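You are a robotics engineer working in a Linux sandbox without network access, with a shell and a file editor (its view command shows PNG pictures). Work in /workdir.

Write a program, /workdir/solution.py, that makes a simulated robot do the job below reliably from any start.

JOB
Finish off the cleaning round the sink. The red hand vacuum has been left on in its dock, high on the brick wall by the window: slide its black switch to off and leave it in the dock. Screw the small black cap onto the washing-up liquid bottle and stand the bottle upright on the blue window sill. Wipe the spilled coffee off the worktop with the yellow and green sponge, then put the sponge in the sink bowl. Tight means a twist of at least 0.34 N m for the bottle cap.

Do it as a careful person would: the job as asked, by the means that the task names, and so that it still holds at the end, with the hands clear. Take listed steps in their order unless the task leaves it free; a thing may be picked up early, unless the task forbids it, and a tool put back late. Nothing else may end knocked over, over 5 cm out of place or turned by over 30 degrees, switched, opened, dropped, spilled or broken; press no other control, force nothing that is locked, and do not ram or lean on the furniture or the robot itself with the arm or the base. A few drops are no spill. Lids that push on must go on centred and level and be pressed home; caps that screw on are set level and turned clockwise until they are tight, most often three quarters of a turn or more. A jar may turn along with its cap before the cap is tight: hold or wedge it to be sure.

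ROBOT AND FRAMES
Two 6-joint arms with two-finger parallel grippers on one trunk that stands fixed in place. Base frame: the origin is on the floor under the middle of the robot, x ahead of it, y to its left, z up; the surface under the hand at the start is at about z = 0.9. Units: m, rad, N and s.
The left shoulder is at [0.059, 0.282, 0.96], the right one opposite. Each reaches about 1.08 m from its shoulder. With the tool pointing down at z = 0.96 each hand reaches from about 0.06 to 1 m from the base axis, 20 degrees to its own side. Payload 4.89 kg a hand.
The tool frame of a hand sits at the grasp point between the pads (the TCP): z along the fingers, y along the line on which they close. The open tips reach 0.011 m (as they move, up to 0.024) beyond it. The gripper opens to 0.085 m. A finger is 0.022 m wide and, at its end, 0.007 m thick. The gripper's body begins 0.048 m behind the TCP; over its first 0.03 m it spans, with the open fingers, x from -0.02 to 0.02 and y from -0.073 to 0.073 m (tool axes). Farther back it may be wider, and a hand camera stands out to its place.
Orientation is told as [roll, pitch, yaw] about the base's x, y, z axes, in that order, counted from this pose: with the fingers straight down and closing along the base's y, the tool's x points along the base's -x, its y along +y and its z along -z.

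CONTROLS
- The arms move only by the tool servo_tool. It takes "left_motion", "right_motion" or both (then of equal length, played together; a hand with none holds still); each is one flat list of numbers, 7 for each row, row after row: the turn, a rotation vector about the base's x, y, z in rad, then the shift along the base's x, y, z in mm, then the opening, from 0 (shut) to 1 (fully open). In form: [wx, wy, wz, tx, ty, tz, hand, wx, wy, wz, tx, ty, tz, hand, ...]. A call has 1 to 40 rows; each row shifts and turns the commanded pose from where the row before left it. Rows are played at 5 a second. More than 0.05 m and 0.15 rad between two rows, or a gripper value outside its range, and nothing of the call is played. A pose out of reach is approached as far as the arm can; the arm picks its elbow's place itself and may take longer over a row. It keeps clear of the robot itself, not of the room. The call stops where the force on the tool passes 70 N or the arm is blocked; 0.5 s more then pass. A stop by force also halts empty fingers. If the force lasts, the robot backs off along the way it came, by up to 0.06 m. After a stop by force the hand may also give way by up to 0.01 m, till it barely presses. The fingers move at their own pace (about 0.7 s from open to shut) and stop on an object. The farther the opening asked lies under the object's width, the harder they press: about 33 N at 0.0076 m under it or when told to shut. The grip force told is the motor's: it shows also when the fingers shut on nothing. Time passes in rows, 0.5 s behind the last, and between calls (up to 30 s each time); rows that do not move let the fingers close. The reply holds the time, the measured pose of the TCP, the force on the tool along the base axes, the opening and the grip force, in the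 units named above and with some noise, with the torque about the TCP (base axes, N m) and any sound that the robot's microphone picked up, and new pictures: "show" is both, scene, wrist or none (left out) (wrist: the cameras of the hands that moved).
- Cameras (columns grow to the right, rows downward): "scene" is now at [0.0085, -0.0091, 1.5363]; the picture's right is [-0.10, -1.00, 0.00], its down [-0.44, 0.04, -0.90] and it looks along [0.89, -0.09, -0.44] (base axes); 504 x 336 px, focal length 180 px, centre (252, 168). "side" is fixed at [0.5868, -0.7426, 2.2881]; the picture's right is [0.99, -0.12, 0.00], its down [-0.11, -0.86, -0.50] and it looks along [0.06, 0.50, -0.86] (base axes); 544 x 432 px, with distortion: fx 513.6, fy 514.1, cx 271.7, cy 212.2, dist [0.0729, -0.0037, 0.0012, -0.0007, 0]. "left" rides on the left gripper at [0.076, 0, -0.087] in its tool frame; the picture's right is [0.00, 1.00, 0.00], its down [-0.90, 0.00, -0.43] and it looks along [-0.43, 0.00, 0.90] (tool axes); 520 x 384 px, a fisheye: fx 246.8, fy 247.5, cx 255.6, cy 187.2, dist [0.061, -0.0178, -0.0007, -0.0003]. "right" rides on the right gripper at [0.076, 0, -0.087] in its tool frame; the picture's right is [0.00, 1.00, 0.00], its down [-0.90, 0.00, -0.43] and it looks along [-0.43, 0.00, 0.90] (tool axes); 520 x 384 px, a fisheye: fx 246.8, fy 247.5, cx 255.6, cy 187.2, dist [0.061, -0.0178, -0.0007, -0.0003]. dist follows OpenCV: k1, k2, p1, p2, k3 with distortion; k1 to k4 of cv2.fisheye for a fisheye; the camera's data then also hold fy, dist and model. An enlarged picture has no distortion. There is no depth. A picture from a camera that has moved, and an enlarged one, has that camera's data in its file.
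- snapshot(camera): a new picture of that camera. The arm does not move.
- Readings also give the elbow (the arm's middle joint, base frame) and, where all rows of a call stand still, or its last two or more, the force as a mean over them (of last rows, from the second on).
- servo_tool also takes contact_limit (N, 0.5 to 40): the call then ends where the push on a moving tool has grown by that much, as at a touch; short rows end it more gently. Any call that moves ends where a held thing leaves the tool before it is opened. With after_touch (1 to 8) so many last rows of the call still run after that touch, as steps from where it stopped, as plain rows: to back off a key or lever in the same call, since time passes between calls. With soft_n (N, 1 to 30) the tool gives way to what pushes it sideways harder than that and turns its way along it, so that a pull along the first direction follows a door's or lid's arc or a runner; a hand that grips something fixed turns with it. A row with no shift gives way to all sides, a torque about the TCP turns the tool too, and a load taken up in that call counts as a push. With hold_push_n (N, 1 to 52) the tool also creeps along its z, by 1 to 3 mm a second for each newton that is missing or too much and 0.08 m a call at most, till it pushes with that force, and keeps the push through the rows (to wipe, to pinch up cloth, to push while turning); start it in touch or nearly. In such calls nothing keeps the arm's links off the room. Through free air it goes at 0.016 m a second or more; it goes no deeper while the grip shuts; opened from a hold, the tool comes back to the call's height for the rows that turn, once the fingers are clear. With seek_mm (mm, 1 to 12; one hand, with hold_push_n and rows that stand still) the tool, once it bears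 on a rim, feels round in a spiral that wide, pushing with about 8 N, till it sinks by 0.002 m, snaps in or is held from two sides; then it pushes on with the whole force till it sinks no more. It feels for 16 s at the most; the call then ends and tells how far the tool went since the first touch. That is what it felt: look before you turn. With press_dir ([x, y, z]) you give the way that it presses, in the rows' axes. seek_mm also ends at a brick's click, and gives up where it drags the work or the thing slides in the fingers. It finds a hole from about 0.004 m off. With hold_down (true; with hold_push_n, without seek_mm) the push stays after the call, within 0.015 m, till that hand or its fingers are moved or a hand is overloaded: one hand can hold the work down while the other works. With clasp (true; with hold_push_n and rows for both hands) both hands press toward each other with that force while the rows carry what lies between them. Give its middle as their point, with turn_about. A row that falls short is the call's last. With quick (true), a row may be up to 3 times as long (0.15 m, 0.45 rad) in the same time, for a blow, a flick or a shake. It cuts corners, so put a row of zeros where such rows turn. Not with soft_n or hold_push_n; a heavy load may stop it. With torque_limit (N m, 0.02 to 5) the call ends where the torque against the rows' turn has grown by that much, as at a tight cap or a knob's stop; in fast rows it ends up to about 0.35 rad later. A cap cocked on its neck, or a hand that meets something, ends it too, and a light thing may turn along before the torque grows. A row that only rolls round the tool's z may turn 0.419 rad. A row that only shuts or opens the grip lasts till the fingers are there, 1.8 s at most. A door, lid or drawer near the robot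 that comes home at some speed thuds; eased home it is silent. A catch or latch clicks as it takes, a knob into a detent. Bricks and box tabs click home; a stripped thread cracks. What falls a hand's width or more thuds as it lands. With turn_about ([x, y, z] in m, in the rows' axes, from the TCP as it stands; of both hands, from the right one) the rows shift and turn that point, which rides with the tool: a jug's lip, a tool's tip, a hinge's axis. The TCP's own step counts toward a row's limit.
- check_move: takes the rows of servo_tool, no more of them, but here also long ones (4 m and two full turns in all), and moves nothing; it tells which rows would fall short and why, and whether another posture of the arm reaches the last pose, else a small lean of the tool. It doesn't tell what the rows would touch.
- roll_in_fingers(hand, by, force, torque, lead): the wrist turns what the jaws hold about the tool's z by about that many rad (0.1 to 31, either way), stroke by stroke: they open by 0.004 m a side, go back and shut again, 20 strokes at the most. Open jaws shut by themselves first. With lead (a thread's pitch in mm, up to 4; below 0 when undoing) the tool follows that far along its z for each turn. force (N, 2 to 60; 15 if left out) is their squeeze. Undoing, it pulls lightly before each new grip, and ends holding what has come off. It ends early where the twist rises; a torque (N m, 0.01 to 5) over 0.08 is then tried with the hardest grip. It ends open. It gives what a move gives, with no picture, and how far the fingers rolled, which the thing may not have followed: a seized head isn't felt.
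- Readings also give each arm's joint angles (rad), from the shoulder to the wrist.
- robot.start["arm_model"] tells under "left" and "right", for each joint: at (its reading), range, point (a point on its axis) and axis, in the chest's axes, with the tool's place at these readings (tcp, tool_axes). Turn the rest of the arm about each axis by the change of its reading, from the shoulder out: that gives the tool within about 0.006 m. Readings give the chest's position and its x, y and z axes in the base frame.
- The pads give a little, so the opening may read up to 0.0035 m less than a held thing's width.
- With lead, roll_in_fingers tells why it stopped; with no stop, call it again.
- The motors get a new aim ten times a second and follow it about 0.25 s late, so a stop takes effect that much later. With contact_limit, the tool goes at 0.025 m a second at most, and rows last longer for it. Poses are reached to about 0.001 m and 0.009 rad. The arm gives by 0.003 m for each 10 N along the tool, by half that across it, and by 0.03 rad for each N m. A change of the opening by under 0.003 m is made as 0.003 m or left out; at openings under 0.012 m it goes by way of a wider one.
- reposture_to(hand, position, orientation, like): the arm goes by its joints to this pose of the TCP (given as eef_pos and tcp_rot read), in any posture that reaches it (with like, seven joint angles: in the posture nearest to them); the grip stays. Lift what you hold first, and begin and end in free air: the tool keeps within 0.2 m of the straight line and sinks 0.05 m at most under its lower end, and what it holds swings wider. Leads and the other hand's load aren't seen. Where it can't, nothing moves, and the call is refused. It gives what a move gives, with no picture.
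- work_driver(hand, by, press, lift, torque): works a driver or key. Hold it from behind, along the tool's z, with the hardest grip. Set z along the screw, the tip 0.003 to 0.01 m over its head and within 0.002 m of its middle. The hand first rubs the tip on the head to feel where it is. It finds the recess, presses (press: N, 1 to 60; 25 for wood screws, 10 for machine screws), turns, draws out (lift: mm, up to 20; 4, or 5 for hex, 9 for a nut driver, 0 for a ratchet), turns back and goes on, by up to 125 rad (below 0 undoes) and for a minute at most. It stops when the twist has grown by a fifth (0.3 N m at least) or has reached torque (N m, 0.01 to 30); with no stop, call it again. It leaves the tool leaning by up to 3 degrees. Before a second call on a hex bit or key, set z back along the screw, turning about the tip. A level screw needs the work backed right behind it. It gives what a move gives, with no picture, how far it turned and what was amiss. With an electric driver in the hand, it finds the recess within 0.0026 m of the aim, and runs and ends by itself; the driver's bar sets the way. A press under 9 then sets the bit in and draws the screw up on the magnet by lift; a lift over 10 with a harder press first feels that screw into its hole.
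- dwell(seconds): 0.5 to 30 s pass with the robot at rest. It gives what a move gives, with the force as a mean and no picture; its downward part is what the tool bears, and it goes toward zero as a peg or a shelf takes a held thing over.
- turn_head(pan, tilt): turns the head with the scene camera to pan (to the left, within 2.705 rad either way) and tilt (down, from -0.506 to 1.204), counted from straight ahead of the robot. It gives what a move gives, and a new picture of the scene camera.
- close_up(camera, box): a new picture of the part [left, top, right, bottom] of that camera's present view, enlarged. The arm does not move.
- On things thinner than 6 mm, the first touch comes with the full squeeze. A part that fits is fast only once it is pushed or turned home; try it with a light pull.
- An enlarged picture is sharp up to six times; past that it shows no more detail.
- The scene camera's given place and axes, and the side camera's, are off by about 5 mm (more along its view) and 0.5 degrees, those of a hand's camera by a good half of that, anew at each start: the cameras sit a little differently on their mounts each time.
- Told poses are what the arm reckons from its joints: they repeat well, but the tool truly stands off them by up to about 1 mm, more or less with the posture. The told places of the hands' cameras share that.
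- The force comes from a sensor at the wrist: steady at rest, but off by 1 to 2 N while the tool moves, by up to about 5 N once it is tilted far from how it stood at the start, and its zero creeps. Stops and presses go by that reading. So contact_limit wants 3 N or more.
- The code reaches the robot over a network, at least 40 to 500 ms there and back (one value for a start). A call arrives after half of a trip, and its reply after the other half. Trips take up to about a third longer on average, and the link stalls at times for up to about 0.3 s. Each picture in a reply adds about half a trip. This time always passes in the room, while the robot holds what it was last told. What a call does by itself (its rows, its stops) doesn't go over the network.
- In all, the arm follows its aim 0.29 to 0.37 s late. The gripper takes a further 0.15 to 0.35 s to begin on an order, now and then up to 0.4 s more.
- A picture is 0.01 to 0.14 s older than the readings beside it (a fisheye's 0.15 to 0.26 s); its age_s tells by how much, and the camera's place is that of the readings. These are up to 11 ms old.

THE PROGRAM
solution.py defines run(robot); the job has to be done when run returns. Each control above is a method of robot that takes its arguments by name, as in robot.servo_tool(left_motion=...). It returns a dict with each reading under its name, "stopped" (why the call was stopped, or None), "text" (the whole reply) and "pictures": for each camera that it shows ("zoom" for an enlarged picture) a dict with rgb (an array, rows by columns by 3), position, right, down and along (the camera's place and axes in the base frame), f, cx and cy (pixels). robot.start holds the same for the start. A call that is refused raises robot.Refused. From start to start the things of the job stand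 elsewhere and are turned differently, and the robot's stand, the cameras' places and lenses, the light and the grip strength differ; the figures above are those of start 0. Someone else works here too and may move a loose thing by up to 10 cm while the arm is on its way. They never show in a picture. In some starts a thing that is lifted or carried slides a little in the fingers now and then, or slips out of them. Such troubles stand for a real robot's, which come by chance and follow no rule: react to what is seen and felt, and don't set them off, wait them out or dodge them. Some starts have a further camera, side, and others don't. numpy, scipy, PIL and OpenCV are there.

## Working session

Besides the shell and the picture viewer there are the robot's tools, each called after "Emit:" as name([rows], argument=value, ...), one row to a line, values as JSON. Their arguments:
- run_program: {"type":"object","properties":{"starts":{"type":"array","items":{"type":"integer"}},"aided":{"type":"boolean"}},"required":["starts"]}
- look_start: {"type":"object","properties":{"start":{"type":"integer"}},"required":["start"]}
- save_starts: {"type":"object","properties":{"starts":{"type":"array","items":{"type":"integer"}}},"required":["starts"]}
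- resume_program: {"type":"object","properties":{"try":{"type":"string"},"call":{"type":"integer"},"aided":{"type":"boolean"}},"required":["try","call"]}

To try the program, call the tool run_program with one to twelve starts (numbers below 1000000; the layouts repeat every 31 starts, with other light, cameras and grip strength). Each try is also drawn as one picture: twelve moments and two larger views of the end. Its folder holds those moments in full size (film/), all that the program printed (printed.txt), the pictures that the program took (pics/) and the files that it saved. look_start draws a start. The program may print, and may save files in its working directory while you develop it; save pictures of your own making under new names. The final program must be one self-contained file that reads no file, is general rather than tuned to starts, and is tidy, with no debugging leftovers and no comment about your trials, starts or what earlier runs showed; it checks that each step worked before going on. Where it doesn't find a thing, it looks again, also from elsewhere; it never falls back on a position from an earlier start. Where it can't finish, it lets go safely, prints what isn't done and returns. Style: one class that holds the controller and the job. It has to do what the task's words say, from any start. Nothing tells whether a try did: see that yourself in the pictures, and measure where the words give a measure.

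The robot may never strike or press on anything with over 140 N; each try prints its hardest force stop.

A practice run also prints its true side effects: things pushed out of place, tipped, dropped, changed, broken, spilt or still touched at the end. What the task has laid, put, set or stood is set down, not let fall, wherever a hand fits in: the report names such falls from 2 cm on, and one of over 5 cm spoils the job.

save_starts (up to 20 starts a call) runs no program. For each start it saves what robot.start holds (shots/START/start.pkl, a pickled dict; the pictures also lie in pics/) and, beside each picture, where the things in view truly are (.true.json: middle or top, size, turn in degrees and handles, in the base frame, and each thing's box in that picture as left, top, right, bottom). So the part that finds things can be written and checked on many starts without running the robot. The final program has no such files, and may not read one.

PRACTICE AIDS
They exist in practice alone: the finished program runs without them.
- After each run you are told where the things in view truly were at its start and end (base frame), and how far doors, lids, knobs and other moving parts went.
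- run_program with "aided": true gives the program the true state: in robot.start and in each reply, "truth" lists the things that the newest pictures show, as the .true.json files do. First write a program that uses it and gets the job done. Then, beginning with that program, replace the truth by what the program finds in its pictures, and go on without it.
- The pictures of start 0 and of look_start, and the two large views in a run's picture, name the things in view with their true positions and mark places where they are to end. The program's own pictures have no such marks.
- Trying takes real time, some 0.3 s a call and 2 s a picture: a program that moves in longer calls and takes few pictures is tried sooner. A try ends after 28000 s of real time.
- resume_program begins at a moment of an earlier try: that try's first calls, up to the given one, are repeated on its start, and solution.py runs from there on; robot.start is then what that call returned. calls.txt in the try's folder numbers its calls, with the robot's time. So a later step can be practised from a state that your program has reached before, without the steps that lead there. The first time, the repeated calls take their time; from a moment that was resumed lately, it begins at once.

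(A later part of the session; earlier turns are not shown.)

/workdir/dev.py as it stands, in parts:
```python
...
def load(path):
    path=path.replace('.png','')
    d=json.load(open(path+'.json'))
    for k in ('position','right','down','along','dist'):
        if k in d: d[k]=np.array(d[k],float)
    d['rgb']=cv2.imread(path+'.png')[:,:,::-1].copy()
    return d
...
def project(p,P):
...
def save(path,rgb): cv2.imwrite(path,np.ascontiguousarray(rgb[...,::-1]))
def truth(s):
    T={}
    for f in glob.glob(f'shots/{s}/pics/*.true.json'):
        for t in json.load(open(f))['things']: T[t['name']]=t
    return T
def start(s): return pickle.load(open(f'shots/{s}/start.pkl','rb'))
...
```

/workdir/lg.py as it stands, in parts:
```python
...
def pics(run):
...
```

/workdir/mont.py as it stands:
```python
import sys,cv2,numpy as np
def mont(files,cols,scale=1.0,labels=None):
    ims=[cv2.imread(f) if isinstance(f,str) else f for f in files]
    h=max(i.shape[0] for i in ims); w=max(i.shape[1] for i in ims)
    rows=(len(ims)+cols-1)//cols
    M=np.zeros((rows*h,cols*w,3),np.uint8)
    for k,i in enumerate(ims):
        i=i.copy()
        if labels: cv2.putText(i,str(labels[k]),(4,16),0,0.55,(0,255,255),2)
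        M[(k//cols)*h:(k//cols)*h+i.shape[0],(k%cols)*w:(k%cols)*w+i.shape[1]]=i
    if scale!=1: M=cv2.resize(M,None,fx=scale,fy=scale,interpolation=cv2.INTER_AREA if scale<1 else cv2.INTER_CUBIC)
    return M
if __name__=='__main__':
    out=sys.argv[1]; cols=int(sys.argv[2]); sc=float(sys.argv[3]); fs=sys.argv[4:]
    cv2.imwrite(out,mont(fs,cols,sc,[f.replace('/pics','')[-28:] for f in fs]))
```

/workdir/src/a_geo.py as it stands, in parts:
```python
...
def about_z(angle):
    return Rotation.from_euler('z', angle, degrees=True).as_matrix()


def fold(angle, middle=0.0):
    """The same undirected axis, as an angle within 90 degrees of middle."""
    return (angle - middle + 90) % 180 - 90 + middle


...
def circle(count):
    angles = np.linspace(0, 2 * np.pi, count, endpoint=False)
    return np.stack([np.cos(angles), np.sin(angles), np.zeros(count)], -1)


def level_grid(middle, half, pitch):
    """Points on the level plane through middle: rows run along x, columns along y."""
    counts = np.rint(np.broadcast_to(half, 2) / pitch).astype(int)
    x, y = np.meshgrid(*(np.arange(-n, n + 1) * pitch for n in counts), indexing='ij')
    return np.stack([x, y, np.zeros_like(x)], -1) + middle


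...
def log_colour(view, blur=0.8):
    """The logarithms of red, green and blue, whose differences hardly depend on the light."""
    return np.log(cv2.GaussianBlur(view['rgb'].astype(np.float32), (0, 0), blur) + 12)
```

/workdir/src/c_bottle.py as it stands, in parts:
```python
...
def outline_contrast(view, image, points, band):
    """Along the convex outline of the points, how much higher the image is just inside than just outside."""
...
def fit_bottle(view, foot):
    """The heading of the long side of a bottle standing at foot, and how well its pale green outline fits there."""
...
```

```bash
cd /workdir && cat dev.py tv.py lg.py show.py; ls runs 2>/dev/null | tail -30; ls
```

```text
import json,glob,pickle,cv2,numpy as np
from scipy.spatial.transform import Rotation as Rot
from mont import mont
def load(path):
    path=path.replace('.png','')
    d=json.load(open(path+'.json'))
    for k in ('position','right','down','along','dist'):
        if k in d: d[k]=np.array(d[k],float)
    d['rgb']=cv2.imread(path+'.png')[:,:,::-1].copy()
    return d
def axes(p): return np.array([p['right'],p['down'],p['along']])
def project(p,P):
    c=(np.asarray(P,float)-p['position'])@axes(p).T
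    x,y,z=c[...,0],c[...,1],c[...,2]
    m=p.get('model')
    if m=='fisheye':
        r=np.hypot(x,y)+1e-12; t=np.arctan2(r,z); k=p['dist']
        s=t*(1+k[0]*t**2+k[1]*t**4+k[2]*t**6+k[3]*t**8)/r
        a,b=x*s,y*s
    else:
        a,b=x/z,y/z
        if m=='radial':
            k1,k2,p1,p2,k3=p['dist']; r2=a*a+b*b; s=1+k1*r2+k2*r2**2+k3*r2**3
            a,b=a*s+2*p1*a*b+p2*(r2+2*a*a), b*s+p1*(r2+2*b*b)+2*p2*a*b
    return np.stack([p['cx']+p['f']*a,p['cy']+p.get('fy',p['f'])*b],-1)
def rays(p,uv):
    uv=np.asarray(uv,float); sh=uv.shape[:-1]; uv=uv.reshape(-1,2)
    K=np.array([[p['f'],0,p['cx']],[0,p.get('fy',p['f']),p['cy']],[0,0,1]])
    m=p.get('model')
    if m=='fisheye': n=cv2.fisheye.undistortPoints(uv[:,None],K,np.array(p['dist'],float))[:,0]
    elif m=='radial': n=cv2.undistortPoints(uv[:,None],K,np.array(p['dist'],float))[:,0]
    else: n=(uv-[p['cx'],p['cy']])/p['f']
    d=np.c_[n,np.ones(len(n))]@axes(p); d/=np.linalg.norm(d,axis=1)[:,None]
    return d.reshape(sh+(3,))
def hit(p,uv,val,ax=2):
    d=rays(p,uv); t=(val-p['position'][ax])/d[...,ax]
    return p['position']+d*t[...,None]
def tri(obs):
    A=np.zeros((3,3)); b=np.zeros(3)
    for p,uv in obs:
        d=rays(p,uv); M=np.eye(3)-np.outer(d,d); A+=M; b+=M@p['position']
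    X=np.linalg.solve(A,b)
    return X,[float(np.linalg.norm(project(p,X)-uv)) for p,uv in obs]
def warp(p,origin,ex,ey,w,h):
    u,v=np.meshgrid(np.arange(w),np.arange(h))
    P=np.array(origin)+u[...,None]*np.array(ex)+v[...,None]*np.array(ey)
    uv=project(p,P).astype(np.float32)
    return cv2.remap(p['rgb'],uv[...,0],uv[...,1],cv2.INTER_LINEAR)
def grid(img,x0,dx,y0,dy,step):
    """label a warped picture: column value x0+dx*u, row value y0+dy*v"""
    img=img.copy(); h,w=img.shape[:2]
    for val in np.arange(np.ceil(min(x0,x0+dx*w)/step),np.floor(max(x0,x0+dx*w)/step)+1)*step:
        u=int(round((val-x0)/dx)); o=img.copy(); cv2.line(o,(u,0),(u,h),(0,255,255),1); img=cv2.addWeighted(o,.3,img,.7,0); cv2.putText(img,f'{val:.2f}',(u+2,12),0,.4,(255,255,0),1)
    for val in np.arange(np.ceil(min(y0,y0+dy*h)/step),np.floor(max(y0,y0+dy*h)/step)+1)*step:
        v=int(round((val-y0)/dy)); o=img.copy(); cv2.line(o,(0,v),(w,v),(0,255,255),1); img=cv2.addWeighted(o,.3,img,.7,0); cv2.putText(img,f'{val:.2f}',(2,v-2),0,.4,(255,255,0),1)
    return img
def save(path,rgb): cv2.imwrite(path,np.ascontiguousarray(rgb[...,::-1]))
def truth(s):
    T={}
    for f in glob.glob(f'shots/{s}/pics/*.true.json'):
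        for t in json.load(open(f))['things']: T[t['name']]=t
    return T
def start(s): return pickle.load(open(f'shots/{s}/start.pkl','rb'))
DOWN=np.diag([-1.,1,-1])
def tool(yaw=0,tilt=0,roll=0):
    return Rot.from_euler('ZYZ',[yaw,-tilt,roll],degrees=True).as_matrix()@DOWN
class Arm:
    def __init__(s,m,chest=(0,0,0.96)):
        s.idx=[0,1,3,4,5,6]
        s.at=np.array(m['at'])[s.idx]; s.pt=np.array(m['point'])[s.idx]+chest; s.ax=np.array(m['axis'])[s.idx]; s.ax/=np.linalg.norm(s.ax,axis=1)[:,None]
        s.tcp=np.array(m['tcp'])+chest; s.R=Rot.from_matrix(np.array(m['tool_axes']).T).as_matrix(); s.rng=np.array(m['range'])[s.idx]
    def fk(s,q):
        R=np.eye(3); t=np.zeros(3); pts=[]; axs=[]
        for i in range(6):
            pts.append(R@s.pt[i]+t); axs.append(R@s.ax[i])
            Ri=Rot.from_rotvec(s.ax[i]*(q[i]-s.at[i])).as_matrix()
            t=t+R@(s.pt[i]-Ri@s.pt[i]); R=R@Ri
        return R@s.tcp+t,R@s.R,np.array(pts),np.array(axs)
    def ik(s,p,R,q=None,n=60):
        q=np.array(s.at if q is None else q,float)
        for _ in range(n):
            P,Rq,pts,axs=s.fk(q)
            e=np.r_[np.array(p)-P,0.3*Rot.from_matrix(R@Rq.T).as_rotvec()]
            if np.linalg.norm(e)<1e-5: break
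            J=np.vstack([np.cross(axs,P-pts).T,0.3*axs.T])
            dq=np.linalg.solve(J.T@J+1e-4*np.eye(6),J.T@e); dq*=min(1,0.3/np.abs(dq).max())
            q=np.clip(q+dq,s.rng[:,0],s.rng[:,1])
        return q,np.linalg.norm(e)
import time,dev,lg,glob
from mont import mont
exec(''.join(open(f).read() for f in sorted(glob.glob('src/[a-h]_*.py'))))
def prep(p,hand=True):
    p=dict(p); h,w=p['rgb'].shape[:2]; v,u=np.mgrid[:h,:w]; c=np.ones((h,w),np.uint8)
    if hand: c[(v-p['cy'])/p['f']>0.07]=0
    if p.get('model')=='fisheye': c[np.hypot(u-p['cx'],v-p['cy'])>1.05*p['f']]=0
    p['clear']=c; return p
def ld(e): return prep(dev.load(e['file']),e['cam']!='scene')
def sp(s,c): return prep(dev.start(s)['pictures'][c],c!='scene')
B='washing-up liquid bottle'; C='bottle cap'
import json,glob,os
from dev import *
def pics(run):
    run=sorted(glob.glob(f'runs/{run}*'))[0] if not os.path.isdir(run) else run
    log=json.load(open(run+'/log.json')); fs=[f for f in sorted(glob.glob(run+'/pics/*.json')) if '/000_' not in f]
    out=[]; i=0
    for e in log:
        while i<len(fs):
            d=json.load(open(fs[i])); i+=1
            if np.allclose(d['position'],e['pos'],atol=2e-4) and abs(d['f']-e['f'])<0.2:
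                e['file']=fs[i-1][:-5]; e['run']=run; out.append(e); break
    return out
def show(es,cols,sc,out='v/a.png'):
    ims=[]
    for e in es:
        i=cv2.imread(e['file']+'.png'); k=min(520/i.shape[1],384/i.shape[0]); ims.append(cv2.resize(i,None,fx=k,fy=k,interpolation=cv2.INTER_AREA) if k<1 else i)
    cv2.imwrite(out,mont(ims,cols,sc,[e['run'][5:]+' '+e['tag'] for e in es]))
import sys,glob,cv2,os
from mont import mont
run=sorted(glob.glob(f'runs/{sys.argv[1]}*'))[0]; cols=int(sys.argv[2]); sc=float(sys.argv[3])
fs=[]
for a in sys.argv[4:]: fs+=sorted(glob.glob(f'{run}/pics/{a}*.png'))
if not sys.argv[4:]: fs=[f for f in sorted(glob.glob(f'{run}/pics/*.png')) if '000_' not in f]
ims=[]
for f in fs:
    i=cv2.imread(f); k=min(520/i.shape[1],420/i.shape[0]); ims.append(cv2.resize(i,None,fx=k,fy=k,interpolation=cv2.INTER_AREA) if k<1 else i)
cv2.imwrite('v/a.png',mont(ims,cols,sc,[os.path.basename(f)[:-4] for f in fs]))
003_start0
004_start0
005_start0
006_start0
007_start0
008_start0
009_start1
009_start2
009_start4
010_start3
010_start5
010_start6
010_start7
010_start8
010_start9
011_start3
aided.py
base.py
dev.py
exp.py
lg.py
mont.py
pics
runs
shots
show.py
solution.py
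src
start0
t1.py
t2.py
t3.py
t4.py
t5.py
t6.py
t7.py
t8.py
t9.py
tab.py
tv.py
v
```

View /workdir/start0/pics/000_scene.png

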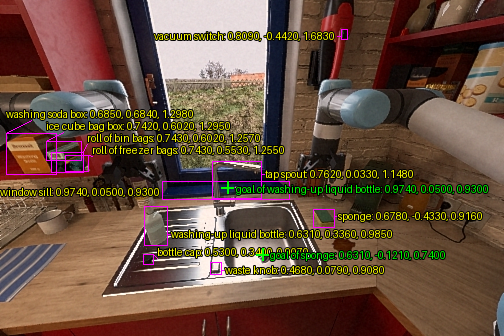

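View /workdir/start0/pics/000_side.png

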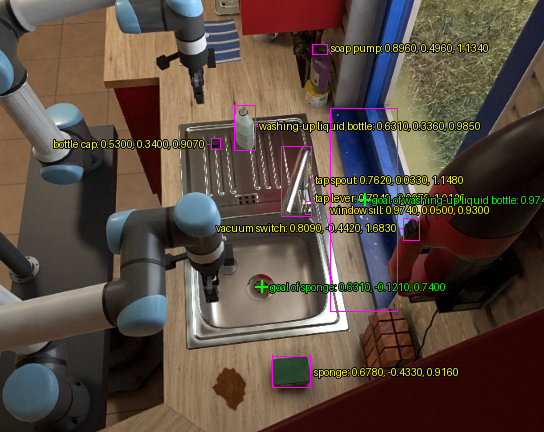

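```bash
cd /workdir && cat > tab2.py <<'E'
from dev import *
for s in range(31):
    T=truth(s); o=np.array([0.631,T['window sill']['top'][1]+0.002,0])
    def f(n):
        t=T.get(n); 
        if not t: return 'none'
        c=np.array(t['centre'])-o
        return f"({c[0]:6.3f},{c[1]:6.3f},{c[2]:.3f}) y{t.get('yaw',0):5.0f}"
    st=start(s)
    print(s,f"o {o[1]:.3f}",'B',f('washing-up liquid bottle'),'C',f('bottle cap'),'S',f('sponge'),'side' in st['pictures'],st['chest position'], T['window sill']['top'][0])
E
python3 tab2.py; python3 - <<'E'
import sys; sys.path.insert(0,'/workdir')
import os; os.chdir('/workdir')
from dev import *
st=start(3)
for k,v in st.items():
    if k not in('pictures','text','arm_model'): print(k,v)
print(st['arm_model']['left'])
print({k:(v if k!='rgb' else v.shape) for k,v in st['pictures']['left'].items()})
print(truth(3).keys())
E
ls runs/010_start5; head -c 1500 runs/010_start5/calls.txt
```

```text
0 o 0.052 B ( 0.000, 0.284,0.985) y  134 C (-0.101, 0.288,0.907) y  -90 S ( 0.047,-0.485,0.916) y    0 True [-0.0, -0.0001, 0.96] 0.974
1 o 0.052 B ( 0.061, 0.331,0.985) y  104 C (-0.101, 0.288,0.907) y  -90 S ( 0.035,-0.443,0.917) y    0 True [0.0, -0.0, 0.96] 0.974
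2 o 0.002 B (-0.033, 0.061,0.986) y   36 C (-0.101, 0.288,0.907) y  -90 S ( 0.026,-0.448,0.916) y    0 True [0.0001, 0.0001, 0.96] 0.974
3 o 0.002 B (-0.006, 0.286,0.985) y   24 C (-0.101, 0.288,0.907) y  -90 S ( 0.132,-0.462,0.916) y    0 True [-0.0, -0.0001, 0.96] 0.974
4 o 0.002 B ( 0.082, 0.269,0.985) y  122 C (-0.101, 0.288,0.907) y  -90 S ( 0.008,-0.579,0.916) y    0 True [-0.0002, -0.0001, 0.9602] 0.974
5 o 0.052 B (-0.026, 0.220,0.985) y  -49 C (-0.101, 0.288,0.907) y  -90 S ( 0.084,-0.507,0.916) y    0 True [-0.0, -0.0, 0.9599] 0.974
6 o 0.002 B ( 0.067, 0.230,0.985) y   46 C (-0.101, 0.288,0.907) y  -90 S ( 0.082,-0.441,0.917) y    0 True [-0.0002, 0.0001, 0.9599] 0.974
7 o 0.052 B ( 0.016, 0.320,0.985) y -115 C (-0.101, 0.288,0.907) y  -90 S ( 0.085,-0.544,0.916) y    0 True [-0.0001, 0.0, 0.9601] 0.974
8 o 0.052 B (-0.083, 0.079,0.985) y   95 C (-0.101, 0.288,0.907) y  -90 S ( 0.078,-0.485,0.916) y    0 True [0.0002, 0.0, 0.9598] 0.974
9 o 0.052 B (-0.129, 0.231,0.985) y   18 C (-0.101, 0.288,0.907) y  -90 S ( 0.003,-0.551,0.916) y    0 True [0.0, 0.0002, 0.9601] 0.974
10 o 0.052 B (-0.110, 0.134,0.985) y -107 C (-0.101, 0.288,0.907) y  -90 S ( 0.119,-0.442,0.916) y    0 True [0.0001, 0.0001, 0.9597] 0.974
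11 o 0.002 B (-0.045, 0.096,0.985) y   19 C (-0.101, 0.288,0.907) y  -90 S ( 0.041,-0.476,0.916) y    0 True [0.0001, 0.0001, 0.9601] 0.974
12 o 0.052 B ( 0.066, 0.255,0.985) y  150 C (-0.101, 0.288,0.907) y  -90 S ( 0.023,-0.458,0.916) y    0 True [-0.0001, -0.0001, 0.9599] 0.974
13 o 0.052 B ( 0.104, 0.120,0.985) y   58 C (-0.101, 0.288,0.907) y  -90 S ( 0.088,-0.455,0.916) y    0 True [-0.0, -0.0002, 0.96] 0.974
14 o 0.052 B (-0.176, 0.150,0.985) y  -76 C (-0.101, 0.288,0.907) y  -90 S ( 0.090,-0.554,0.916) y    0 True [0.0, 0.0003, 0.9599] 0.974
15 o 0.052 B (-0.090, 0.179,0.985) y   22 C (-0.101, 0.288,0.907) y  -90 S ( 0.111,-0.436,0.916) y    0 True [0.0001, -0.0001, 0.96] 0.974
16 o 0.052 B (-0.136, 0.148,0.985) y   52 C (-0.101, 0.288,0.907) y  -90 S ( 0.067,-0.473,0.916) y    0 True [0.0001, 0.0001, 0.9601] 0.974
17 o 0.052 B ( 0.087, 0.269,0.985) y -160 C (-0.101, 0.288,0.907) y  -90 S ( 0.083,-0.548,0.916) y    0 True [-0.0001, -0.0001, 0.96] 0.974
18 o 0.052 B ( 0.060, 0.141,0.985) y  171 C (-0.101, 0.288,0.907) y  -90 S ( 0.016,-0.546,0.916) y    0 True [0.0001, -0.0002, 0.9598] 0.974
19 o 0.052 B ( 0.083, 0.316,0.985) y   23 C (-0.101, 0.288,0.907) y  -90 S ( 0.059,-0.563,0.916) y    0 True [-0.0003, 0.0001, 0.96] 0.974
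20 o 0.052 B ( 0.123, 0.314,0.986) y  -67 C (-0.101, 0.288,0.907) y  -90 S (-0.078,-0.613,0.916) y    0 True [-0.0002, -0.0001, 0.9601] 0.974
21 o 0.052 B (-0.026, 0.132,0.985) y   79 C (-0.101, 0.288,0.907) y  -90 S ( 0.080,-0.430,0.916) y    0 True [0.0, 0.0, 0.96] 0.974
22 o 0.052 B (-0.119, 0.143,0.985) y  122 C (-0.101, 0.288,0.907) y  -90 S ( 0.079,-0.449,0.916) y    0 True [-0.0001, -0.0001, 0.9599] 0.974
23 o 0.052 B ( 0.072, 0.098,0.985) y   50 C (-0.101, 0.288,0.907) y  -90 S ( 0.032,-0.564,0.916) y    0 True [-0.0001, 0.0002, 0.96] 0.974
24 o 0.052 B ( 0.109, 0.202,0.986) y   16 C (-0.101, 0.288,0.907) y  -90 S ( 0.084,-0.446,0.916) y    0 True [0.0001, 0.0002, 0.96] 0.974
25 o 0.052 B (-0.115, 0.105,0.985) y  129 C (-0.101, 0.288,0.907) y  -90 S ( 0.113,-0.439,0.916) y    0 True [-0.0, 0.0001, 0.96] 0.974
26 o 0.052 B (-0.155, 0.127,0.985) y   13 C (-0.101, 0.288,0.907) y  -90 S ( 0.107,-0.446,0.916) y    0 True [0.0, -0.0001, 0.9601] 0.974
27 o 0.052 B ( 0.085, 0.126,0.985) y  120 C (-0.101, 0.288,0.907) y  -90 S ( 0.100,-0.475,0.916) y    0 True [0.0001, -0.0, 0.9599] 0.974
28 o 0.002 B (-0.170, 0.286,0.986) y -135 C (-0.101, 0.288,0.907) y  -90 S ( 0.036,-0.441,0.917) y    0 True [-0.0001, 0.0001, 0.9601] 0.974
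29 o -0.048 B (-0.166, 0.306,0.986) y   -9 C (-0.101, 0.288,0.907) y  -90 S ( 0.016,-0.530,0.916) y    0 True [0.0001, -0.0001, 0.9601] 0.974
30 o 0.052 B (-0.002, 0.197,0.985) y  101 C (-0.101, 0.288,0.907) y  -90 S ( 0.014,-0.489,0.916) y    0 True [0.0001, -0.0001, 0.96] 0.974
stopped None
t 0.0
left_eef_pos [0.5129, 0.282, 1.2291]
left_tcp_rot [-0.002, 0.002, 0.0]
left_contact_force [0.0, 0.0, 0.0]
left_wrist_torque [0.0, 0.0, 0.0]
left_width 0.0851
left_grasp_force 0.0
left_joint angles [0.009, -0.066, 0.0, 1.412, 1.346, 1.569, 0.009]
left_elbow [0.032, 0.4131, 1.384]
right_eef_pos [0.5129, -0.282, 1.2292]
right_tcp_rot [-0.002, 0.0, 0.0]
right_contact_force [0.0, 0.0, 0.0]
right_wrist_torque [0.0, 0.0, 0.0]
right_width 0.0851
right_grasp_force 0.0
right_joint angles [0.01, -0.066, 0.0, 1.412, 1.347, 1.573, 0.01]
right_elbow [0.032, -0.413, 1.384]
chest position [-0.0, -0.0001, 0.96]
chest axes [[1.0, 0.0, 0.0], [0.0, 1.0, 0.0], [0.0, 0.0, 1.0]]
head pan, tilt [-0.084, 0.454]
{'at': [0.00838, -0.06562, 0.0, 1.41215, 1.34495, 1.56975, 0.00908], 'range': [[-2.96706, 2.96706], [-1.65806, 1.95477], [0.0, 0.0], [0.03491, 2.86234], [-1.15192, 4.76475], [-2.96706, 2.96706], [-3.05433, 3.05433]], 'point': [[0.06, 0.42, 0.0], [0.0589, 0.282, 0.0], [0.0589, 0.282, 0.0], [0.0321, 0.4132, 0.4241], [0.4143, 0.4101, 0.5112], [0.4132, 0.2831, 0.5112], [0.5131, 0.2821, 0.4111]], 'axis': [[0.0, 0.0, -1.0], [0.0083, 1.0, 0.0], [0.0, 0.0, 0.0], [0.0083, 1.0, 0.0], [-0.0083, -1.0, 0.0], [1.0, -0.0083, -0.0017], [0.0017, 0.0011, 1.0]], 'slides': [False, False, False, False, False, False, False], 'tcp': [0.5128, 0.282, 0.269], 'tool_axes': [[-1.0, -0.0008, 0.0017], [-0.0008, 1.0, -0.0011], [-0.0017, -0.0011, -1.0]]}
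{'position': array([0.4367, 0.2806, 1.3169]), 'right': array([-1.9e-03,  1.0e+00, -1.0e-04]), 'down': array([0.9036, 0.0017, 0.4282]), 'along': array([ 4.282e-01,  8.000e-04, -9.036e-01]), 'f': 246.8, 'cx': 255.6, 'cy': 187.2, 'fy': 247.5, 'dist': array([ 0.061 , -0.0178, -0.0007, -0.0003]), 'model': 'fisheye', 'age_s': 0.222, 'rgb': (384, 520, 3)}
dict_keys(['vacuum switch', 'washing-up liquid bottle', 'window sill', 'sponge', 'sink bowl', 'bottle cap', 'roll of freezer bags', 'roll of bin bags', 'ice cube bag box', 'tap spout', 'washing soda box', 'waste knob', 'tap lever', 'soap pump', 'pack of sponge cloths', 'right stop valve'])
calls.txt
film
film.png
log.json
pics
printed.txt
solution.py
1 0.1 s close_up
2 0.4 s close_up
3 2.0 s turn_head
4 2.3 s close_up
5 5.0 s servo_tool
6 8.0 s servo_tool
7 8.2 s snapshot
8 9.6 s servo_tool
9 9.8 s snapshot
10 11.1 s servo_tool
11 11.3 s snapshot
12 16.0 s servo_tool
13 17.1 s servo_tool
14 18.3 s dwell
15 19.3 s servo_tool
16 20.4 s servo_tool
17 21.4 s servo_tool
18 22.4 s servo_tool
19 23.4 s servo_tool
20 24.4 s servo_tool
21 25.4 s servo_tool
22 26.4 s servo_tool
23 27.4 s servo_tool
24 28.4 s servo_tool
25 29.4 s servo_tool
26 30.4 s servo_tool
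27 31.9 s servo_tool
28 32.0 s snapshot
29 35.3 s servo_tool
30 38.5 s servo_tool
31 38.7 s snapshot
32 40.8 s servo_tool
33 41.0 s snapshot
34 43.1 s servo_tool
35 43.2 s snapshot
36 44.9 s servo_tool
37 46.3 s servo_tool
38 46.5 s snapshot
39 48.6 s servo_tool
40 48.8 s snapshot
41 54.4 s servo_tool
42 54.6 s snapshot
43 57.2 s servo_tool
44 58.8 s servo_tool
45 60.0 s servo_tool
46 64.2 s servo_tool
47 64.4 s snapshot
48 67.1 s servo_tool
49 68.7 s servo_tool
50 68.8 s snapshot
51 71.1 s servo_tool
52 73.8 s servo_tool
53 77.4 s servo_tool
54 77.5 s snapshot
55 77.8 s close_up
56 84.1 s servo_tool
57 84.3 s snapshot
58 84.5 s close_up
59 86.6 s servo_tool
60 86.8 s snapshot
61 88.7 s servo_tool
62 88.9 s snapshot
63 89.1 s close_up
64 91.2 s servo_tool
65 93.5 s servo_tool
66 94.9 s servo_tool
67 95.0 s snapshot
68 97.1 s servo_tool
69 97.3 s snapshot
70 103.8 s servo_tool
71 104.0 s snapshot
72 104.2 s close_up
73 105.3 s servo_tool
74 112.1 s servo_tool
75 114.0 s servo_
```

```bash
cd /workdir && cat runs/010_start5/printed.txt | cut -c1-260 | head -70; cat t9.py | head -60
```

```text
#0 t=0.0 start washing-up liquid bottle [0.605, 0.272, 0.985] -49.0 0
#0 t=0.0 start bottle cap [0.53, 0.34, 0.907] -90.0 0
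#0 t=0.0 start sponge [0.715, -0.455, 0.916] None None
#12 t=16.0 touch right p [0.8011, -0.4397, 1.7149] F [-1.6, -3.7, -0.8] T [-0.22, -0.09, 0.56] w 0.0 g 35.2 q6 0.035 STOP
      ["stopped in row 20 (right hand): the force on the tool changed by as much as was asked; the commanded pose now lies on the row's line, as far along as the tool got"]
   sw [0.7921, -0.4399, 1.7061] [ 0.4 -0.5  3.4] 
   sw [0.7911, -0.4399, 1.7056] [ 0.8 -0.6  4.8] 
   sw [0.7906, -0.4399, 1.7053] [ 1.2 -0.4  6.3] 
   sw [0.7909, -0.4396, 1.7018] [-0.7 -0.4  2.6] 
   sw [0.7909, -0.4398, 1.7008] [-1.   0.   3.6] 
   sw [0.7916, -0.4403, 1.6976] [-0.2 -0.3  0.9] CLICK
[0.811, -0.442, 1.674] -0.0
#31 t=38.5 hover washing-up liquid bottle [0.605, 0.272, 0.985] -49.0 0
#36 t=44.9 jaw left p [0.5937, 0.27, 1.0786] F [0.1, -1.0, -1.1] T [0.12, -0.07, 0.08] w 0.0221 g 43.9 q6 0.222 
#38 t=46.3 bot_lift in hand mm [37. -0. 86.] c [0.605, 0.272, 0.998] yaw -49.0 tilt 0 w 0.0221 g 43.7
#40 t=48.6 bot_moved in hand mm [37. -0. 86.] c [0.619, 0.19, 0.997] yaw -49.0 tilt 0 w 0.0221 g 43.9
#42 t=54.4 bot_turned in hand mm [37.  0. 86.] c [0.621, 0.189, 0.997] yaw 25.0 tilt 0 w 0.0221 g 44.0
#44 t=58.8 jaw left p [0.6201, 0.1783, 1.0787] F [1.8, -1.1, -0.7] T [0.18, 0.18, 0.13] w 0.0595 g 0.1 q6 1.881 
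#47 t=64.2 set washing-up liquid bottle [0.621, 0.189, 0.985] 25.0 0
#52 t=73.8 jaw right p [0.6159, 0.1864, 0.9855] F [-3.6, -3.0, -1.7] T [0.17, -0.45, 0.13] w 0.0415 g 43.3 q6 0.133 
#58 t=84.1 held washing-up liquid bottle [0.621, 0.189, 0.986] 25.0 0
#58 t=84.1 hover bottle cap [0.53, 0.34, 0.907] -90.0 0
#60 t=86.6 hover bottle cap [0.53, 0.34, 0.907] -90.0 0
#65 t=93.5 jaw left p [0.5299, 0.3404, 0.9251] F [-0.1, -0.2, 0.2] T [0.02, -0.01, 0.01] w 0.0283 g 43.6 q6 -1.161 
#67 t=94.9 cap_lift in hand mm [-0. -0. 18.] c [0.53, 0.34, 0.927] yaw -90.0 tilt 0 w 0.0283 g 43.6
#69 t=97.1 cap_up in hand mm [-0.  0. 17.] c [0.53, 0.34, 1.103] yaw -90.0 tilt 0 w 0.0283 g 43.2
#71 t=103.8 cap_over in hand mm [-1.  0. 17.] c [0.622, 0.189, 1.097] yaw 100.0 tilt 0 w 0.0283 g 43.7
#74 t=112.1 cap on left p [0.6214, 0.1886, 1.0874] F [-0.3, -0.5, 0.5] T [-0.11, 0.03, 0.01] w 0.0283 g 43.4 q6 2.435 STOP
      ["stopped in row 31 (left hand): the force on the tool changed by as much as was asked; the commanded pose now lies on the row's line, as far along as the tool got"]
   0.5 0.01 1.0871   1.0 0.01 1.0869   1.5 0.04 1.0866   2.0 0.02 1.0861   2.5 0.02 1.0857   3.0 0.03 1.0856   3.2 0.04 1.0855   3.4 0.04 1.0853   3.6 0.03 1.0852   3.8 0.03 1.0851   4.0 0.04 1.0851   4.2 0.02 1.085   4.4 0.27 1.0849   4.6 0.54 1.0848
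#89 t=132.8 tight in hand mm [-0. -0. 18.] c [0.621, 0.189, 1.067] yaw -163.0 tilt 0 w 0.0281 g 43.8
#90 t=135.0 jaw left p [0.6215, 0.1892, 1.0848] F [-0.3, -0.4, -0.4] T [0.06, -0.04, 0.01] w 0.06 g 0.1 q6 -2.149 
#93 t=142.8 jaw right p [0.6159, 0.1866, 0.9855] F [-3.2, -2.7, -1.5] T [0.14, -0.41, 0.14] w 0.0852 g 0.1 q6 0.134 
#96 t=148.4 capped washing-up liquid bottle [0.621, 0.189, 0.985] 25.0 0
#99 t=154.1 carry_pre washing-up liquid bottle [0.621, 0.189, 0.985] 25.0 0
#101 t=159.0 jaw left p [0.6145, 0.1862, 0.9804] F [0.8, -0.7, -1.2] T [0.1, -0.14, 0.13] w 0.0415 g 42.9 q6 0.546 
#103 t=160.2 carry_lift in hand mm [ 4.  0. 12.] c [0.621, 0.189, 0.986] yaw 25.0 tilt 0 w 0.0415 g 39.8
#105 t=162.9 carry_1 in hand mm [ 5. -0. 12.] c [0.728, 0.26, 0.987] yaw 0.0 tilt 1 w 0.0415 g 43.5
#108 t=166.4 carry_2 in hand mm [ 5.  0. 11.] c [0.867, 0.26, 1.019] yaw 0.0 tilt 0 w 0.0415 g 43.4
#110 t=168.6 carry_3 in hand mm [ 5. -0. 11.] c [0.973, 0.26, 1.02] yaw 0.0 tilt 1 w 0.0415 g 43.7
#112 t=172.2 jaw left p [0.9654, 0.2601, 1.0281] F [-0.3, -0.2, -1.3] T [-0.03, -0.22, 0.03] w 0.0852 g 0.0 q6 0.017 
#114 t=174.2 sill washing-up liquid bottle [0.973, 0.261, 1.018] 0.0 0
#117 t=179.5 hover sponge [0.715, -0.455, 0.916] None None
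#123 t=190.0 jaw right p [0.7162, -0.4554, 0.9322] F [-1.1, 0.0, 7.9] T [0.04, -0.06, -0.01] w 0.0293 g 15.4 q6 -0.358 
#125 t=191.6 sp_lift in hand mm [ 0. -0. 23.] c [0.715, -0.455, 0.936] yaw None tilt None w 0.0283 g 12.8
#127 t=193.5 sp_moved in hand mm [ 0.  0. 23.] c [0.597, -0.417, 0.926] yaw None tilt None w 0.0283 g 12.5
#134 t=211.4 sp_wiped in hand mm [-1.  1. 17.] c [0.449, -0.487, 0.916] yaw None tilt None w 0.0288 g 14.7
#137 t=214.4 sp_check in hand mm [ 1.  0. 24.] c [0.587, -0.451, 1.026] yaw None tilt None w 0.0283 g 13.5
#140 t=220.1 sp_sink in hand mm [-0.  0. 23.] c [0.6, -0.17, 0.766] yaw None tilt None w 0.0283 g 12.2
#142 t=224.2 jaw right p [0.6001, -0.17, 0.7791] F [-0.6, -0.5, 0.3] T [0.08, -0.09, 0.02] w 0.0773 g 0.1 q6 0.201 
#144 t=226.6 end sponge [0.599, -0.17, 0.756] None None
from tv import *
for r in sorted(glob.glob('runs/009*')+glob.glob('runs/010*')):
    P=lg.pics(r); o=[]; ps=[]
    for e in P:
        if e['tag'] in ('ring','ring_zoom'):
            c=at_height(e['truth'][B]['centre'],0.897); q,sc=best_place(collar_likeness,ld(e),c,0.01,0.00025); ps.append((q-c)*1000); 
    if len(ps)>=4: print(r[5:],'ring',((ps[0]+ps[2])/2).round(1)[:2],'zoom',((ps[1]+ps[3])/2).round(1)[:2],'bias',(about_z(-90)@(ps[3]-ps[1])/2).round(1)[:2],round(sc,2),end=' ')
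    for e in P:
        if e['tag'] in ('cap_low_zoom',):
            c=at_height(e['truth'][C]['centre'],0.897); q,sc=best_place(cap_likeness,ld(e),c,0.01,0.00025); print('cap',(about_z(60)@(c-q)*1000).round(1)[:2],round(sc,2),end=' ')
        if e['tag'] in ('capped','carry_pre','sill_done') and '010' in r:
            t=e['truth'][B]; c=np.array(t['centre']); c[2]=0.93 if c[2]>1 else 0.897; f=find_bottle(ld(e),c+[0.02,0.01,0],0.1,True)
            print(e['tag'],f and (((f[0]-c)*1000).round(0)[:2],fold(f[1]-t['yaw'])),end=' ')
    print()
```

```bash
cd /workdir && grep -h -E "^   0.5 |jaw left.*w 0.028" runs/009*/printed.txt runs/010*/printed.txt | sed -E 's/.*( g [0-9.]+).*/\1/; s/.*(3\.8 .*)/\1/' ; python3 - <<'E'
from dev import *
import lg
P=lg.pics('010_start5')
for e in P:
    if e['tag'] in('ring_zoom','sw_head'):
        d=json.load(open(e['file']+'.json')); print(e['tag'],d)
    if e['tag']=='ring': d=json.load(open(e['file']+'.json')); print(e['tag'],d)
st=start(0); ims=[]
o=np.array([0.631,0.052,0])
for c in ('scene','side'):
    p=st['pictures'][c]
    im=cv2.resize(p['rgb'],None,fx=2,fy=2,interpolation=cv2.INTER_CUBIC)
    for z in np.arange(1.2,1.8,0.1):
        q=project(p,o+np.array([[0.17,-0.55,z],[0.17,-0.43,z],[0.30,-0.43,z],[0.30,-0.55,z]]))*2
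        cv2.polylines(im,[q.astype(np.int32)],True,(255,255,0),1); cv2.putText(im,f'{z:.1f}',tuple(q[0].astype(int)),0,.4,(0,255,255),1)
    ims.append(im)
save('v/a.png',np.hstack([ims[0][:560,520:860],ims[1][304:864,500:1088]]))
E
```

```text
 g 39.8
3.8 0.00 1.0851   4.0 0.01 1.085   4.2 0.02 1.0849   4.4 0.27 1.0848   4.6 0.53 1.0847
 g 43.6
3.8 0.03 1.0851   4.0 0.04 1.0851   4.2 0.02 1.085   4.4 0.27 1.0849   4.6 0.54 1.0848
3.8 0.02 1.0802   4.0 0.03 1.0801   4.2 0.03 1.08   4.4 0.27 1.0799   4.6 0.55 1.0797
 g 38.0
3.8 0.02 1.0858   4.0 0.01 1.0857   4.2 0.02 1.0856   4.4 0.27 1.0855   4.6 0.50 1.0854   4.8 0.61 1.0853
 g 43.7
3.8 0.04 1.0834   4.0 0.05 1.0832   4.2 0.05 1.0831   4.4 0.28 1.0829   4.6 0.56 1.0828
 g 32.6
3.8 0.03 1.0856   4.0 0.02 1.0855   4.2 0.02 1.0854   4.4 0.26 1.0853   4.6 0.48 1.0851   4.8 0.58 1.085
sw_head {'position': [-0.0077, -0.0431, 1.5924], 'right': [-0.4825, -0.8759, 0.0], 'down': [0.118, -0.065, -0.9909], 'along': [0.8679, -0.4781, 0.1347], 'f': 1221.9, 'cx': 308.7, 'cy': 126.4, 'age_s': 0.027}
ring {'position': [0.6216, 0.1146, 1.2171], 'right': [-1.0, -0.0051, -0.0051], 'down': [-0.0068, 0.9043, 0.4269], 'along': [0.0025, 0.427, -0.9043], 'f': 246.8, 'cx': 255.6, 'cy': 187.2, 'fy': 247.5, 'dist': [0.061, -0.0178, -0.0007, -0.0003], 'model': 'fisheye', 'age_s': 0.223}
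ring_zoom {'position': [0.6215, 0.1146, 1.2171], 'right': [-1.0, -0.0044, -0.0051], 'down': [-0.0061, 0.9043, 0.4269], 'along': [0.0028, 0.4269, -0.9043], 'f': 1520.9, 'cx': 250.5, 'cy': 276.7, 'age_s': 0.216}
ring {'position': [0.6215, 0.2667, 1.2169], 'right': [1.0, -0.0035, 0.0029], 'down': [-0.0043, -0.9013, 0.4331], 'along': [0.0011, -0.4331, -0.9013], 'f': 246.8, 'cx': 255.6, 'cy': 187.2, 'fy': 247.5, 'dist': [0.061, -0.0178, -0.0007, -0.0003], 'model': 'fisheye', 'age_s': 0.194}
ring_zoom {'position': [0.6214, 0.2667, 1.2169], 'right': [1.0, -0.0028, 0.003], 'down': [-0.0038, -0.9013, 0.4331], 'along': [0.0015, -0.4331, -0.9013], 'f': 1532.2, 'cx': 265.6, 'cy': 260.6, 'age_s': 0.21}
```

View /workdir/v/a.png

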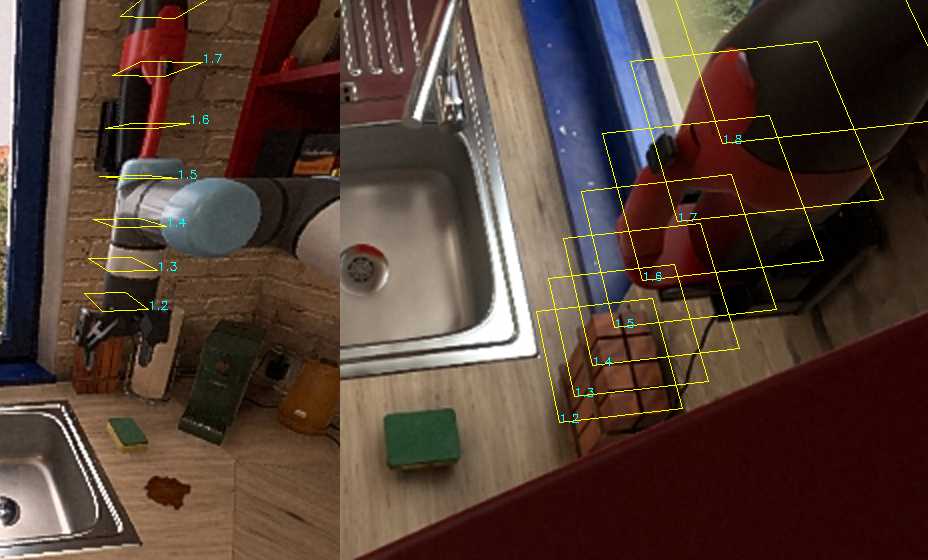

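```bash
cd /workdir && cat > t10.py <<'E'
from tv import *
def prep2(p):
    p=dict(p); h,w=p['rgb'].shape[:2]; v,u=np.mgrid[:h,:w]; c=np.ones((h,w),np.uint8)
    c[((v-p['cy'])/p['f']>0.12)]=0
    c[np.hypot(u-p['cx'],v-p['cy'])>1.05*p['f']]=0
    p['clear']=c; return p
ims=[]
for r in sorted(glob.glob('runs/009*')+glob.glob('runs/010*')):
    P=lg.pics(r)
    for e in P:
        if e['tag'] in ('hold_pre','carry_pre','sill_done'):
            t=e['truth'][B]; c=np.array(t['centre']); c[2]=0.93 if c[2]>1 else 0.897
            v=prep2(dev.load(e['file'])); y=fold(t['yaw'])
            print(r[5:],e['tag'],[round(fit_bottle(v,c+about_z(y)@d)[1],2) for d in np.array([[0,0,0],[0.004,0.003,0],[0,0.01,0],[0,0.02,0],[0.02,0,0],[-0.02,0,0],[0.05,0,0],[-0.05,0,0]])])
            if r[-1] in '57': ims.append(v['rgb'][...,::-1])
cv2.imwrite('v/a.png',mont(ims,3,0.8,['']*len(ims)))
E
python3 t10.py
```

```text
009_start1 hold_pre [0.28, 0.1, 0.22, 0.16, 0.24, 0.3, 0.37, 0.06]
009_start1 carry_pre [0.27, 0.24, 0.16, 0.17, 0.24, 0.28, 0.19, 0.02]
009_start1 sill_done [0.49, 0.41, 0.21, 0.24, 0.41, 0.39, 0.41, 0.1]
009_start2 hold_pre [0.42, 0.33, 0.19, 0.19, 0.38, 0.38, 0.34, 0.04]
009_start2 carry_pre [0.33, 0.3, 0.11, 0.12, 0.27, 0.31, 0.27, -0.02]
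009_start2 sill_done [0.49, 0.51, 0.26, 0.25, 0.41, 0.42, 0.47, 0.22]
009_start4 hold_pre [0.4, 0.42, 0.25, 0.08, 0.38, 0.35, 0.39, 0.09]
009_start4 carry_pre [0.36, 0.32, 0.16, 0.03, 0.35, 0.36, 0.36, 0.1]
009_start4 sill_done [0.53, 0.53, 0.28, 0.13, 0.5, 0.38, 0.51, 0.23]
010_start3 hold_pre [0.29, 0.16, 0.22, 0.22, 0.26, 0.28, 0.25, 0.13]
010_start3 carry_pre [0.29, 0.2, 0.07, 0.1, 0.28, 0.25, 0.26, 0.04]
010_start3 sill_done [0.5, 0.43, 0.16, 0.23, 0.39, 0.47, 0.42, 0.24]
010_start5 hold_pre [0.35, 0.15, 0.2, 0.12, 0.32, 0.3, 0.27, 0.08]
010_start5 carry_pre [0.34, 0.27, 0.11, 0.11, 0.27, 0.31, 0.23, 0.05]
010_start5 sill_done [0.56, 0.54, 0.26, 0.28, 0.49, 0.46, 0.53, 0.25]
010_start6 hold_pre [0.41, 0.26, 0.18, 0.18, 0.35, 0.35, 0.31, 0.08]
010_start6 carry_pre [0.34, 0.3, 0.12, 0.13, 0.27, 0.32, 0.27, 0.01]
010_start6 sill_done [0.5, 0.49, 0.24, 0.24, 0.4, 0.41, 0.46, 0.24]
010_start7 hold_pre [0.44, 0.42, 0.21, -0.01, 0.43, 0.41, 0.46, 0.07]
010_start7 carry_pre [0.36, 0.35, 0.13, 0.01, 0.34, 0.36, 0.38, 0.04]
010_start7 sill_done [0.54, 0.55, 0.28, 0.12, 0.49, 0.4, 0.52, 0.21]
010_start8 hold_pre [0.34, 0.29, 0.11, 0.1, 0.34, 0.34, 0.32, 0.07]
010_start8 carry_pre [0.26, 0.22, 0.05, 0.11, 0.21, 0.29, 0.19, 0.11]
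010_start8 sill_done [0.53, 0.53, 0.27, 0.29, 0.46, 0.44, 0.5, 0.18]
010_start9 hold_pre [0.32, 0.13, 0.21, 0.12, 0.31, 0.31, 0.26, 0.12]
010_start9 carry_pre [0.31, 0.31, 0.11, 0.13, 0.26, 0.3, 0.23, 0.03]
010_start9 sill_done [0.5, 0.47, 0.25, 0.3, 0.38, 0.42, 0.45, 0.2]
```

View /workdir/v/a.png

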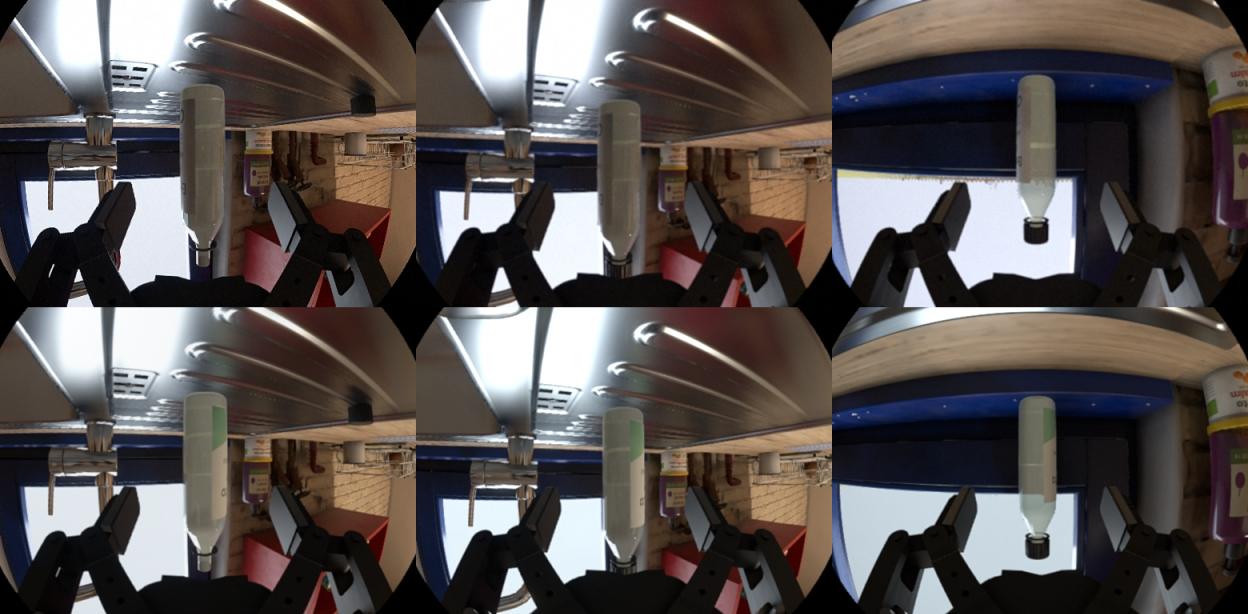

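```bash
cd /workdir && cat > t10.py <<'E'
from tv import *
def prep2(p):
    p=dict(p); h,w=p['rgb'].shape[:2]; v,u=np.mgrid[:h,:w]; c=np.ones((h,w),np.uint8)
    c[((v-p['cy'])/p['f']>0.12)&((np.abs(u-p['cx'])/p['f']>0.28)|((v-p['cy'])/p['f']>0.58))]=0
    c[np.hypot(u-p['cx'],v-p['cy'])>1.05*p['f']]=0
    p['clear']=c; return p
def fits(view,feet,yaws):
    colour = log_colour(view); green, light = colour @ GREEN, colour.mean(-1); out=[]
    for foot in feet:
      per_mm = view['f'] / np.linalg.norm(view['position'] - foot - 0.1 * UP) / 1000
      for yaw in yaws:
        oval = circle(24) * [1, BOTTLE_FLATNESS, 0] @ about_z(yaw).T
        points = np.vstack([foot + oval * half + height * UP for height, half in BOTTLE_PROFILE])
        tint = np.tanh(outline_contrast(view, green, points, 1.5 + 3 * per_mm) / 0.05).mean()
        edge = np.tanh(np.abs(outline_contrast(view, light, points, 1 + per_mm)) / 0.2).mean()
        out.append((tint+0.5*edge,tint))
    return np.array(out)
ims=[]
for r in sorted(glob.glob('runs/009*')+glob.glob('runs/010*')):
    P=lg.pics(r)
    for e in P:
        if e['tag'] in ('hold_pre','carry_pre','sill_done'):
            t=e['truth'][B]; c=np.array(t['centre']); c[2]=0.93 if c[2]>1 else 0.897
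            v=prep2(dev.load(e['file'])); y=fold(t['yaw'])
            g=(level_grid(np.zeros(3),(0.012,0.008),0.002)*[5,1,1]).reshape(-1,3); t0=time.time()
            s=fits(v,c+g@about_z(y).T,[y]); i=s[:,0].argmax()
            o=[fits(v,c+(g+d)@about_z(y).T,[y]).max(0).round(2) for d in ([0,0.03,0],[0,-0.03,0])]
            print(r[5:],e['tag'],(g[i]*1000).round(),s[i].round(2),o,round(time.time()-t0,2))
E
python3 t10.py
```

```text
009_start1 hold_pre [50.  4.  0.] [0.91 0.63] [array([0.32, 0.14], dtype=float32), array([0.33, 0.14], dtype=float32)] 0.17
009_start1 carry_pre [ 0. -2.  0.] [1.15 0.71] [array([0.32, 0.13], dtype=float32), array([0.32, 0.14], dtype=float32)] 0.17
009_start1 sill_done [ 0. -2.  0.] [1.17 0.71] [array([0.33, 0.18], dtype=float32), array([0.23, 0.13], dtype=float32)] 0.18
009_start2 hold_pre [10.  0.  0.] [0.92 0.57] [array([0.32, 0.15], dtype=float32), array([0.32, 0.14], dtype=float32)] 0.16
009_start2 carry_pre [0. 0. 0.] [0.88 0.54] [array([0.31, 0.14], dtype=float32), array([0.29, 0.11], dtype=float32)] 0.16
009_start2 sill_done [0. 2. 0.] [1.19 0.73] [array([0.35, 0.23], dtype=float32), array([0.19, 0.09], dtype=float32)] 0.16
009_start4 hold_pre [0. 4. 0.] [1.03 0.61] [array([0.37, 0.16], dtype=float32), array([0.16, 0.04], dtype=float32)] 0.16
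009_start4 carry_pre [0. 0. 0.] [1.02 0.62] [array([0.39, 0.16], dtype=float32), array([0.14, 0.02], dtype=float32)] 0.15
009_start4 sill_done [0. 0. 0.] [1.22 0.78] [array([0.36, 0.16], dtype=float32), array([0.17, 0.1 ], dtype=float32)] 0.14
010_start3 hold_pre [ 0. -4.  0.] [0.8  0.46] [array([0.35, 0.18], dtype=float32), array([0.35, 0.16], dtype=float32)] 0.13
010_start3 carry_pre [-10.  -2.   0.] [0.92 0.53] [array([0.29, 0.13], dtype=float32), array([0.32, 0.14], dtype=float32)] 0.15
010_start3 sill_done [ 0. -2.  0.] [1.16 0.73] [array([0.36, 0.22], dtype=float32), array([0.24, 0.12], dtype=float32)] 0.14
010_start5 hold_pre [60.  6.  0.] [0.87 0.58] [array([0.32, 0.13], dtype=float32), array([0.29, 0.12], dtype=float32)] 0.14
010_start5 carry_pre [0. 0. 0.] [0.89 0.47] [array([0.32, 0.13], dtype=float32), array([0.22, 0.03], dtype=float32)] 0.14
010_start5 sill_done [0. 0. 0.] [1.21 0.75] [array([0.29, 0.15], dtype=float32), array([0.24, 0.1 ], dtype=float32)] 0.14
010_start6 hold_pre [10. -2.  0.] [0.87 0.53] [array([0.34, 0.15], dtype=float32), array([0.26, 0.11], dtype=float32)] 0.13
010_start6 carry_pre [0. 2. 0.] [1.02 0.63] [array([0.29, 0.13], dtype=float32), array([0.34, 0.16], dtype=float32)] 0.14
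010_start6 sill_done [0. 2. 0.] [1.21 0.74] [array([0.44, 0.27], dtype=float32), array([0.24, 0.12], dtype=float32)] 0.16
010_start7 hold_pre [0. 2. 0.] [1.08 0.67] [array([0.39, 0.17], dtype=float32), array([0.16, 0.04], dtype=float32)] 0.16
010_start7 carry_pre [0. 0. 0.] [1.01 0.59] [array([0.37, 0.13], dtype=float32), array([0.15, 0.04], dtype=float32)] 0.15
010_start7 sill_done [10.  2.  0.] [1.22 0.77] [array([0.4 , 0.21], dtype=float32), array([0.22, 0.11], dtype=float32)] 0.13
010_start8 hold_pre [-10.   0.   0.] [0.89 0.51] [array([0.42, 0.24], dtype=float32), array([0.35, 0.16], dtype=float32)] 0.16
010_start8 carry_pre [0. 2. 0.] [0.85 0.43] [array([0.31, 0.15], dtype=float32), array([0.21, 0.06], dtype=float32)] 0.17
010_start8 sill_done [0. 0. 0.] [1.14 0.69] [array([0.33, 0.18], dtype=float32), array([0.21, 0.08], dtype=float32)] 0.15
010_start9 hold_pre [-10.  -2.   0.] [0.88 0.51] [array([0.3 , 0.11], dtype=float32), array([0.3 , 0.13], dtype=float32)] 0.17
010_start9 carry_pre [0. 2. 0.] [0.95 0.57] [array([0.29, 0.13], dtype=float32), array([0.39, 0.17], dtype=float32)] 0.15
010_start9 sill_done [0. 2. 0.] [1.14 0.69] [array([0.37, 0.23], dtype=float32), array([0.24, 0.1 ], dtype=float32)] 0.17
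```

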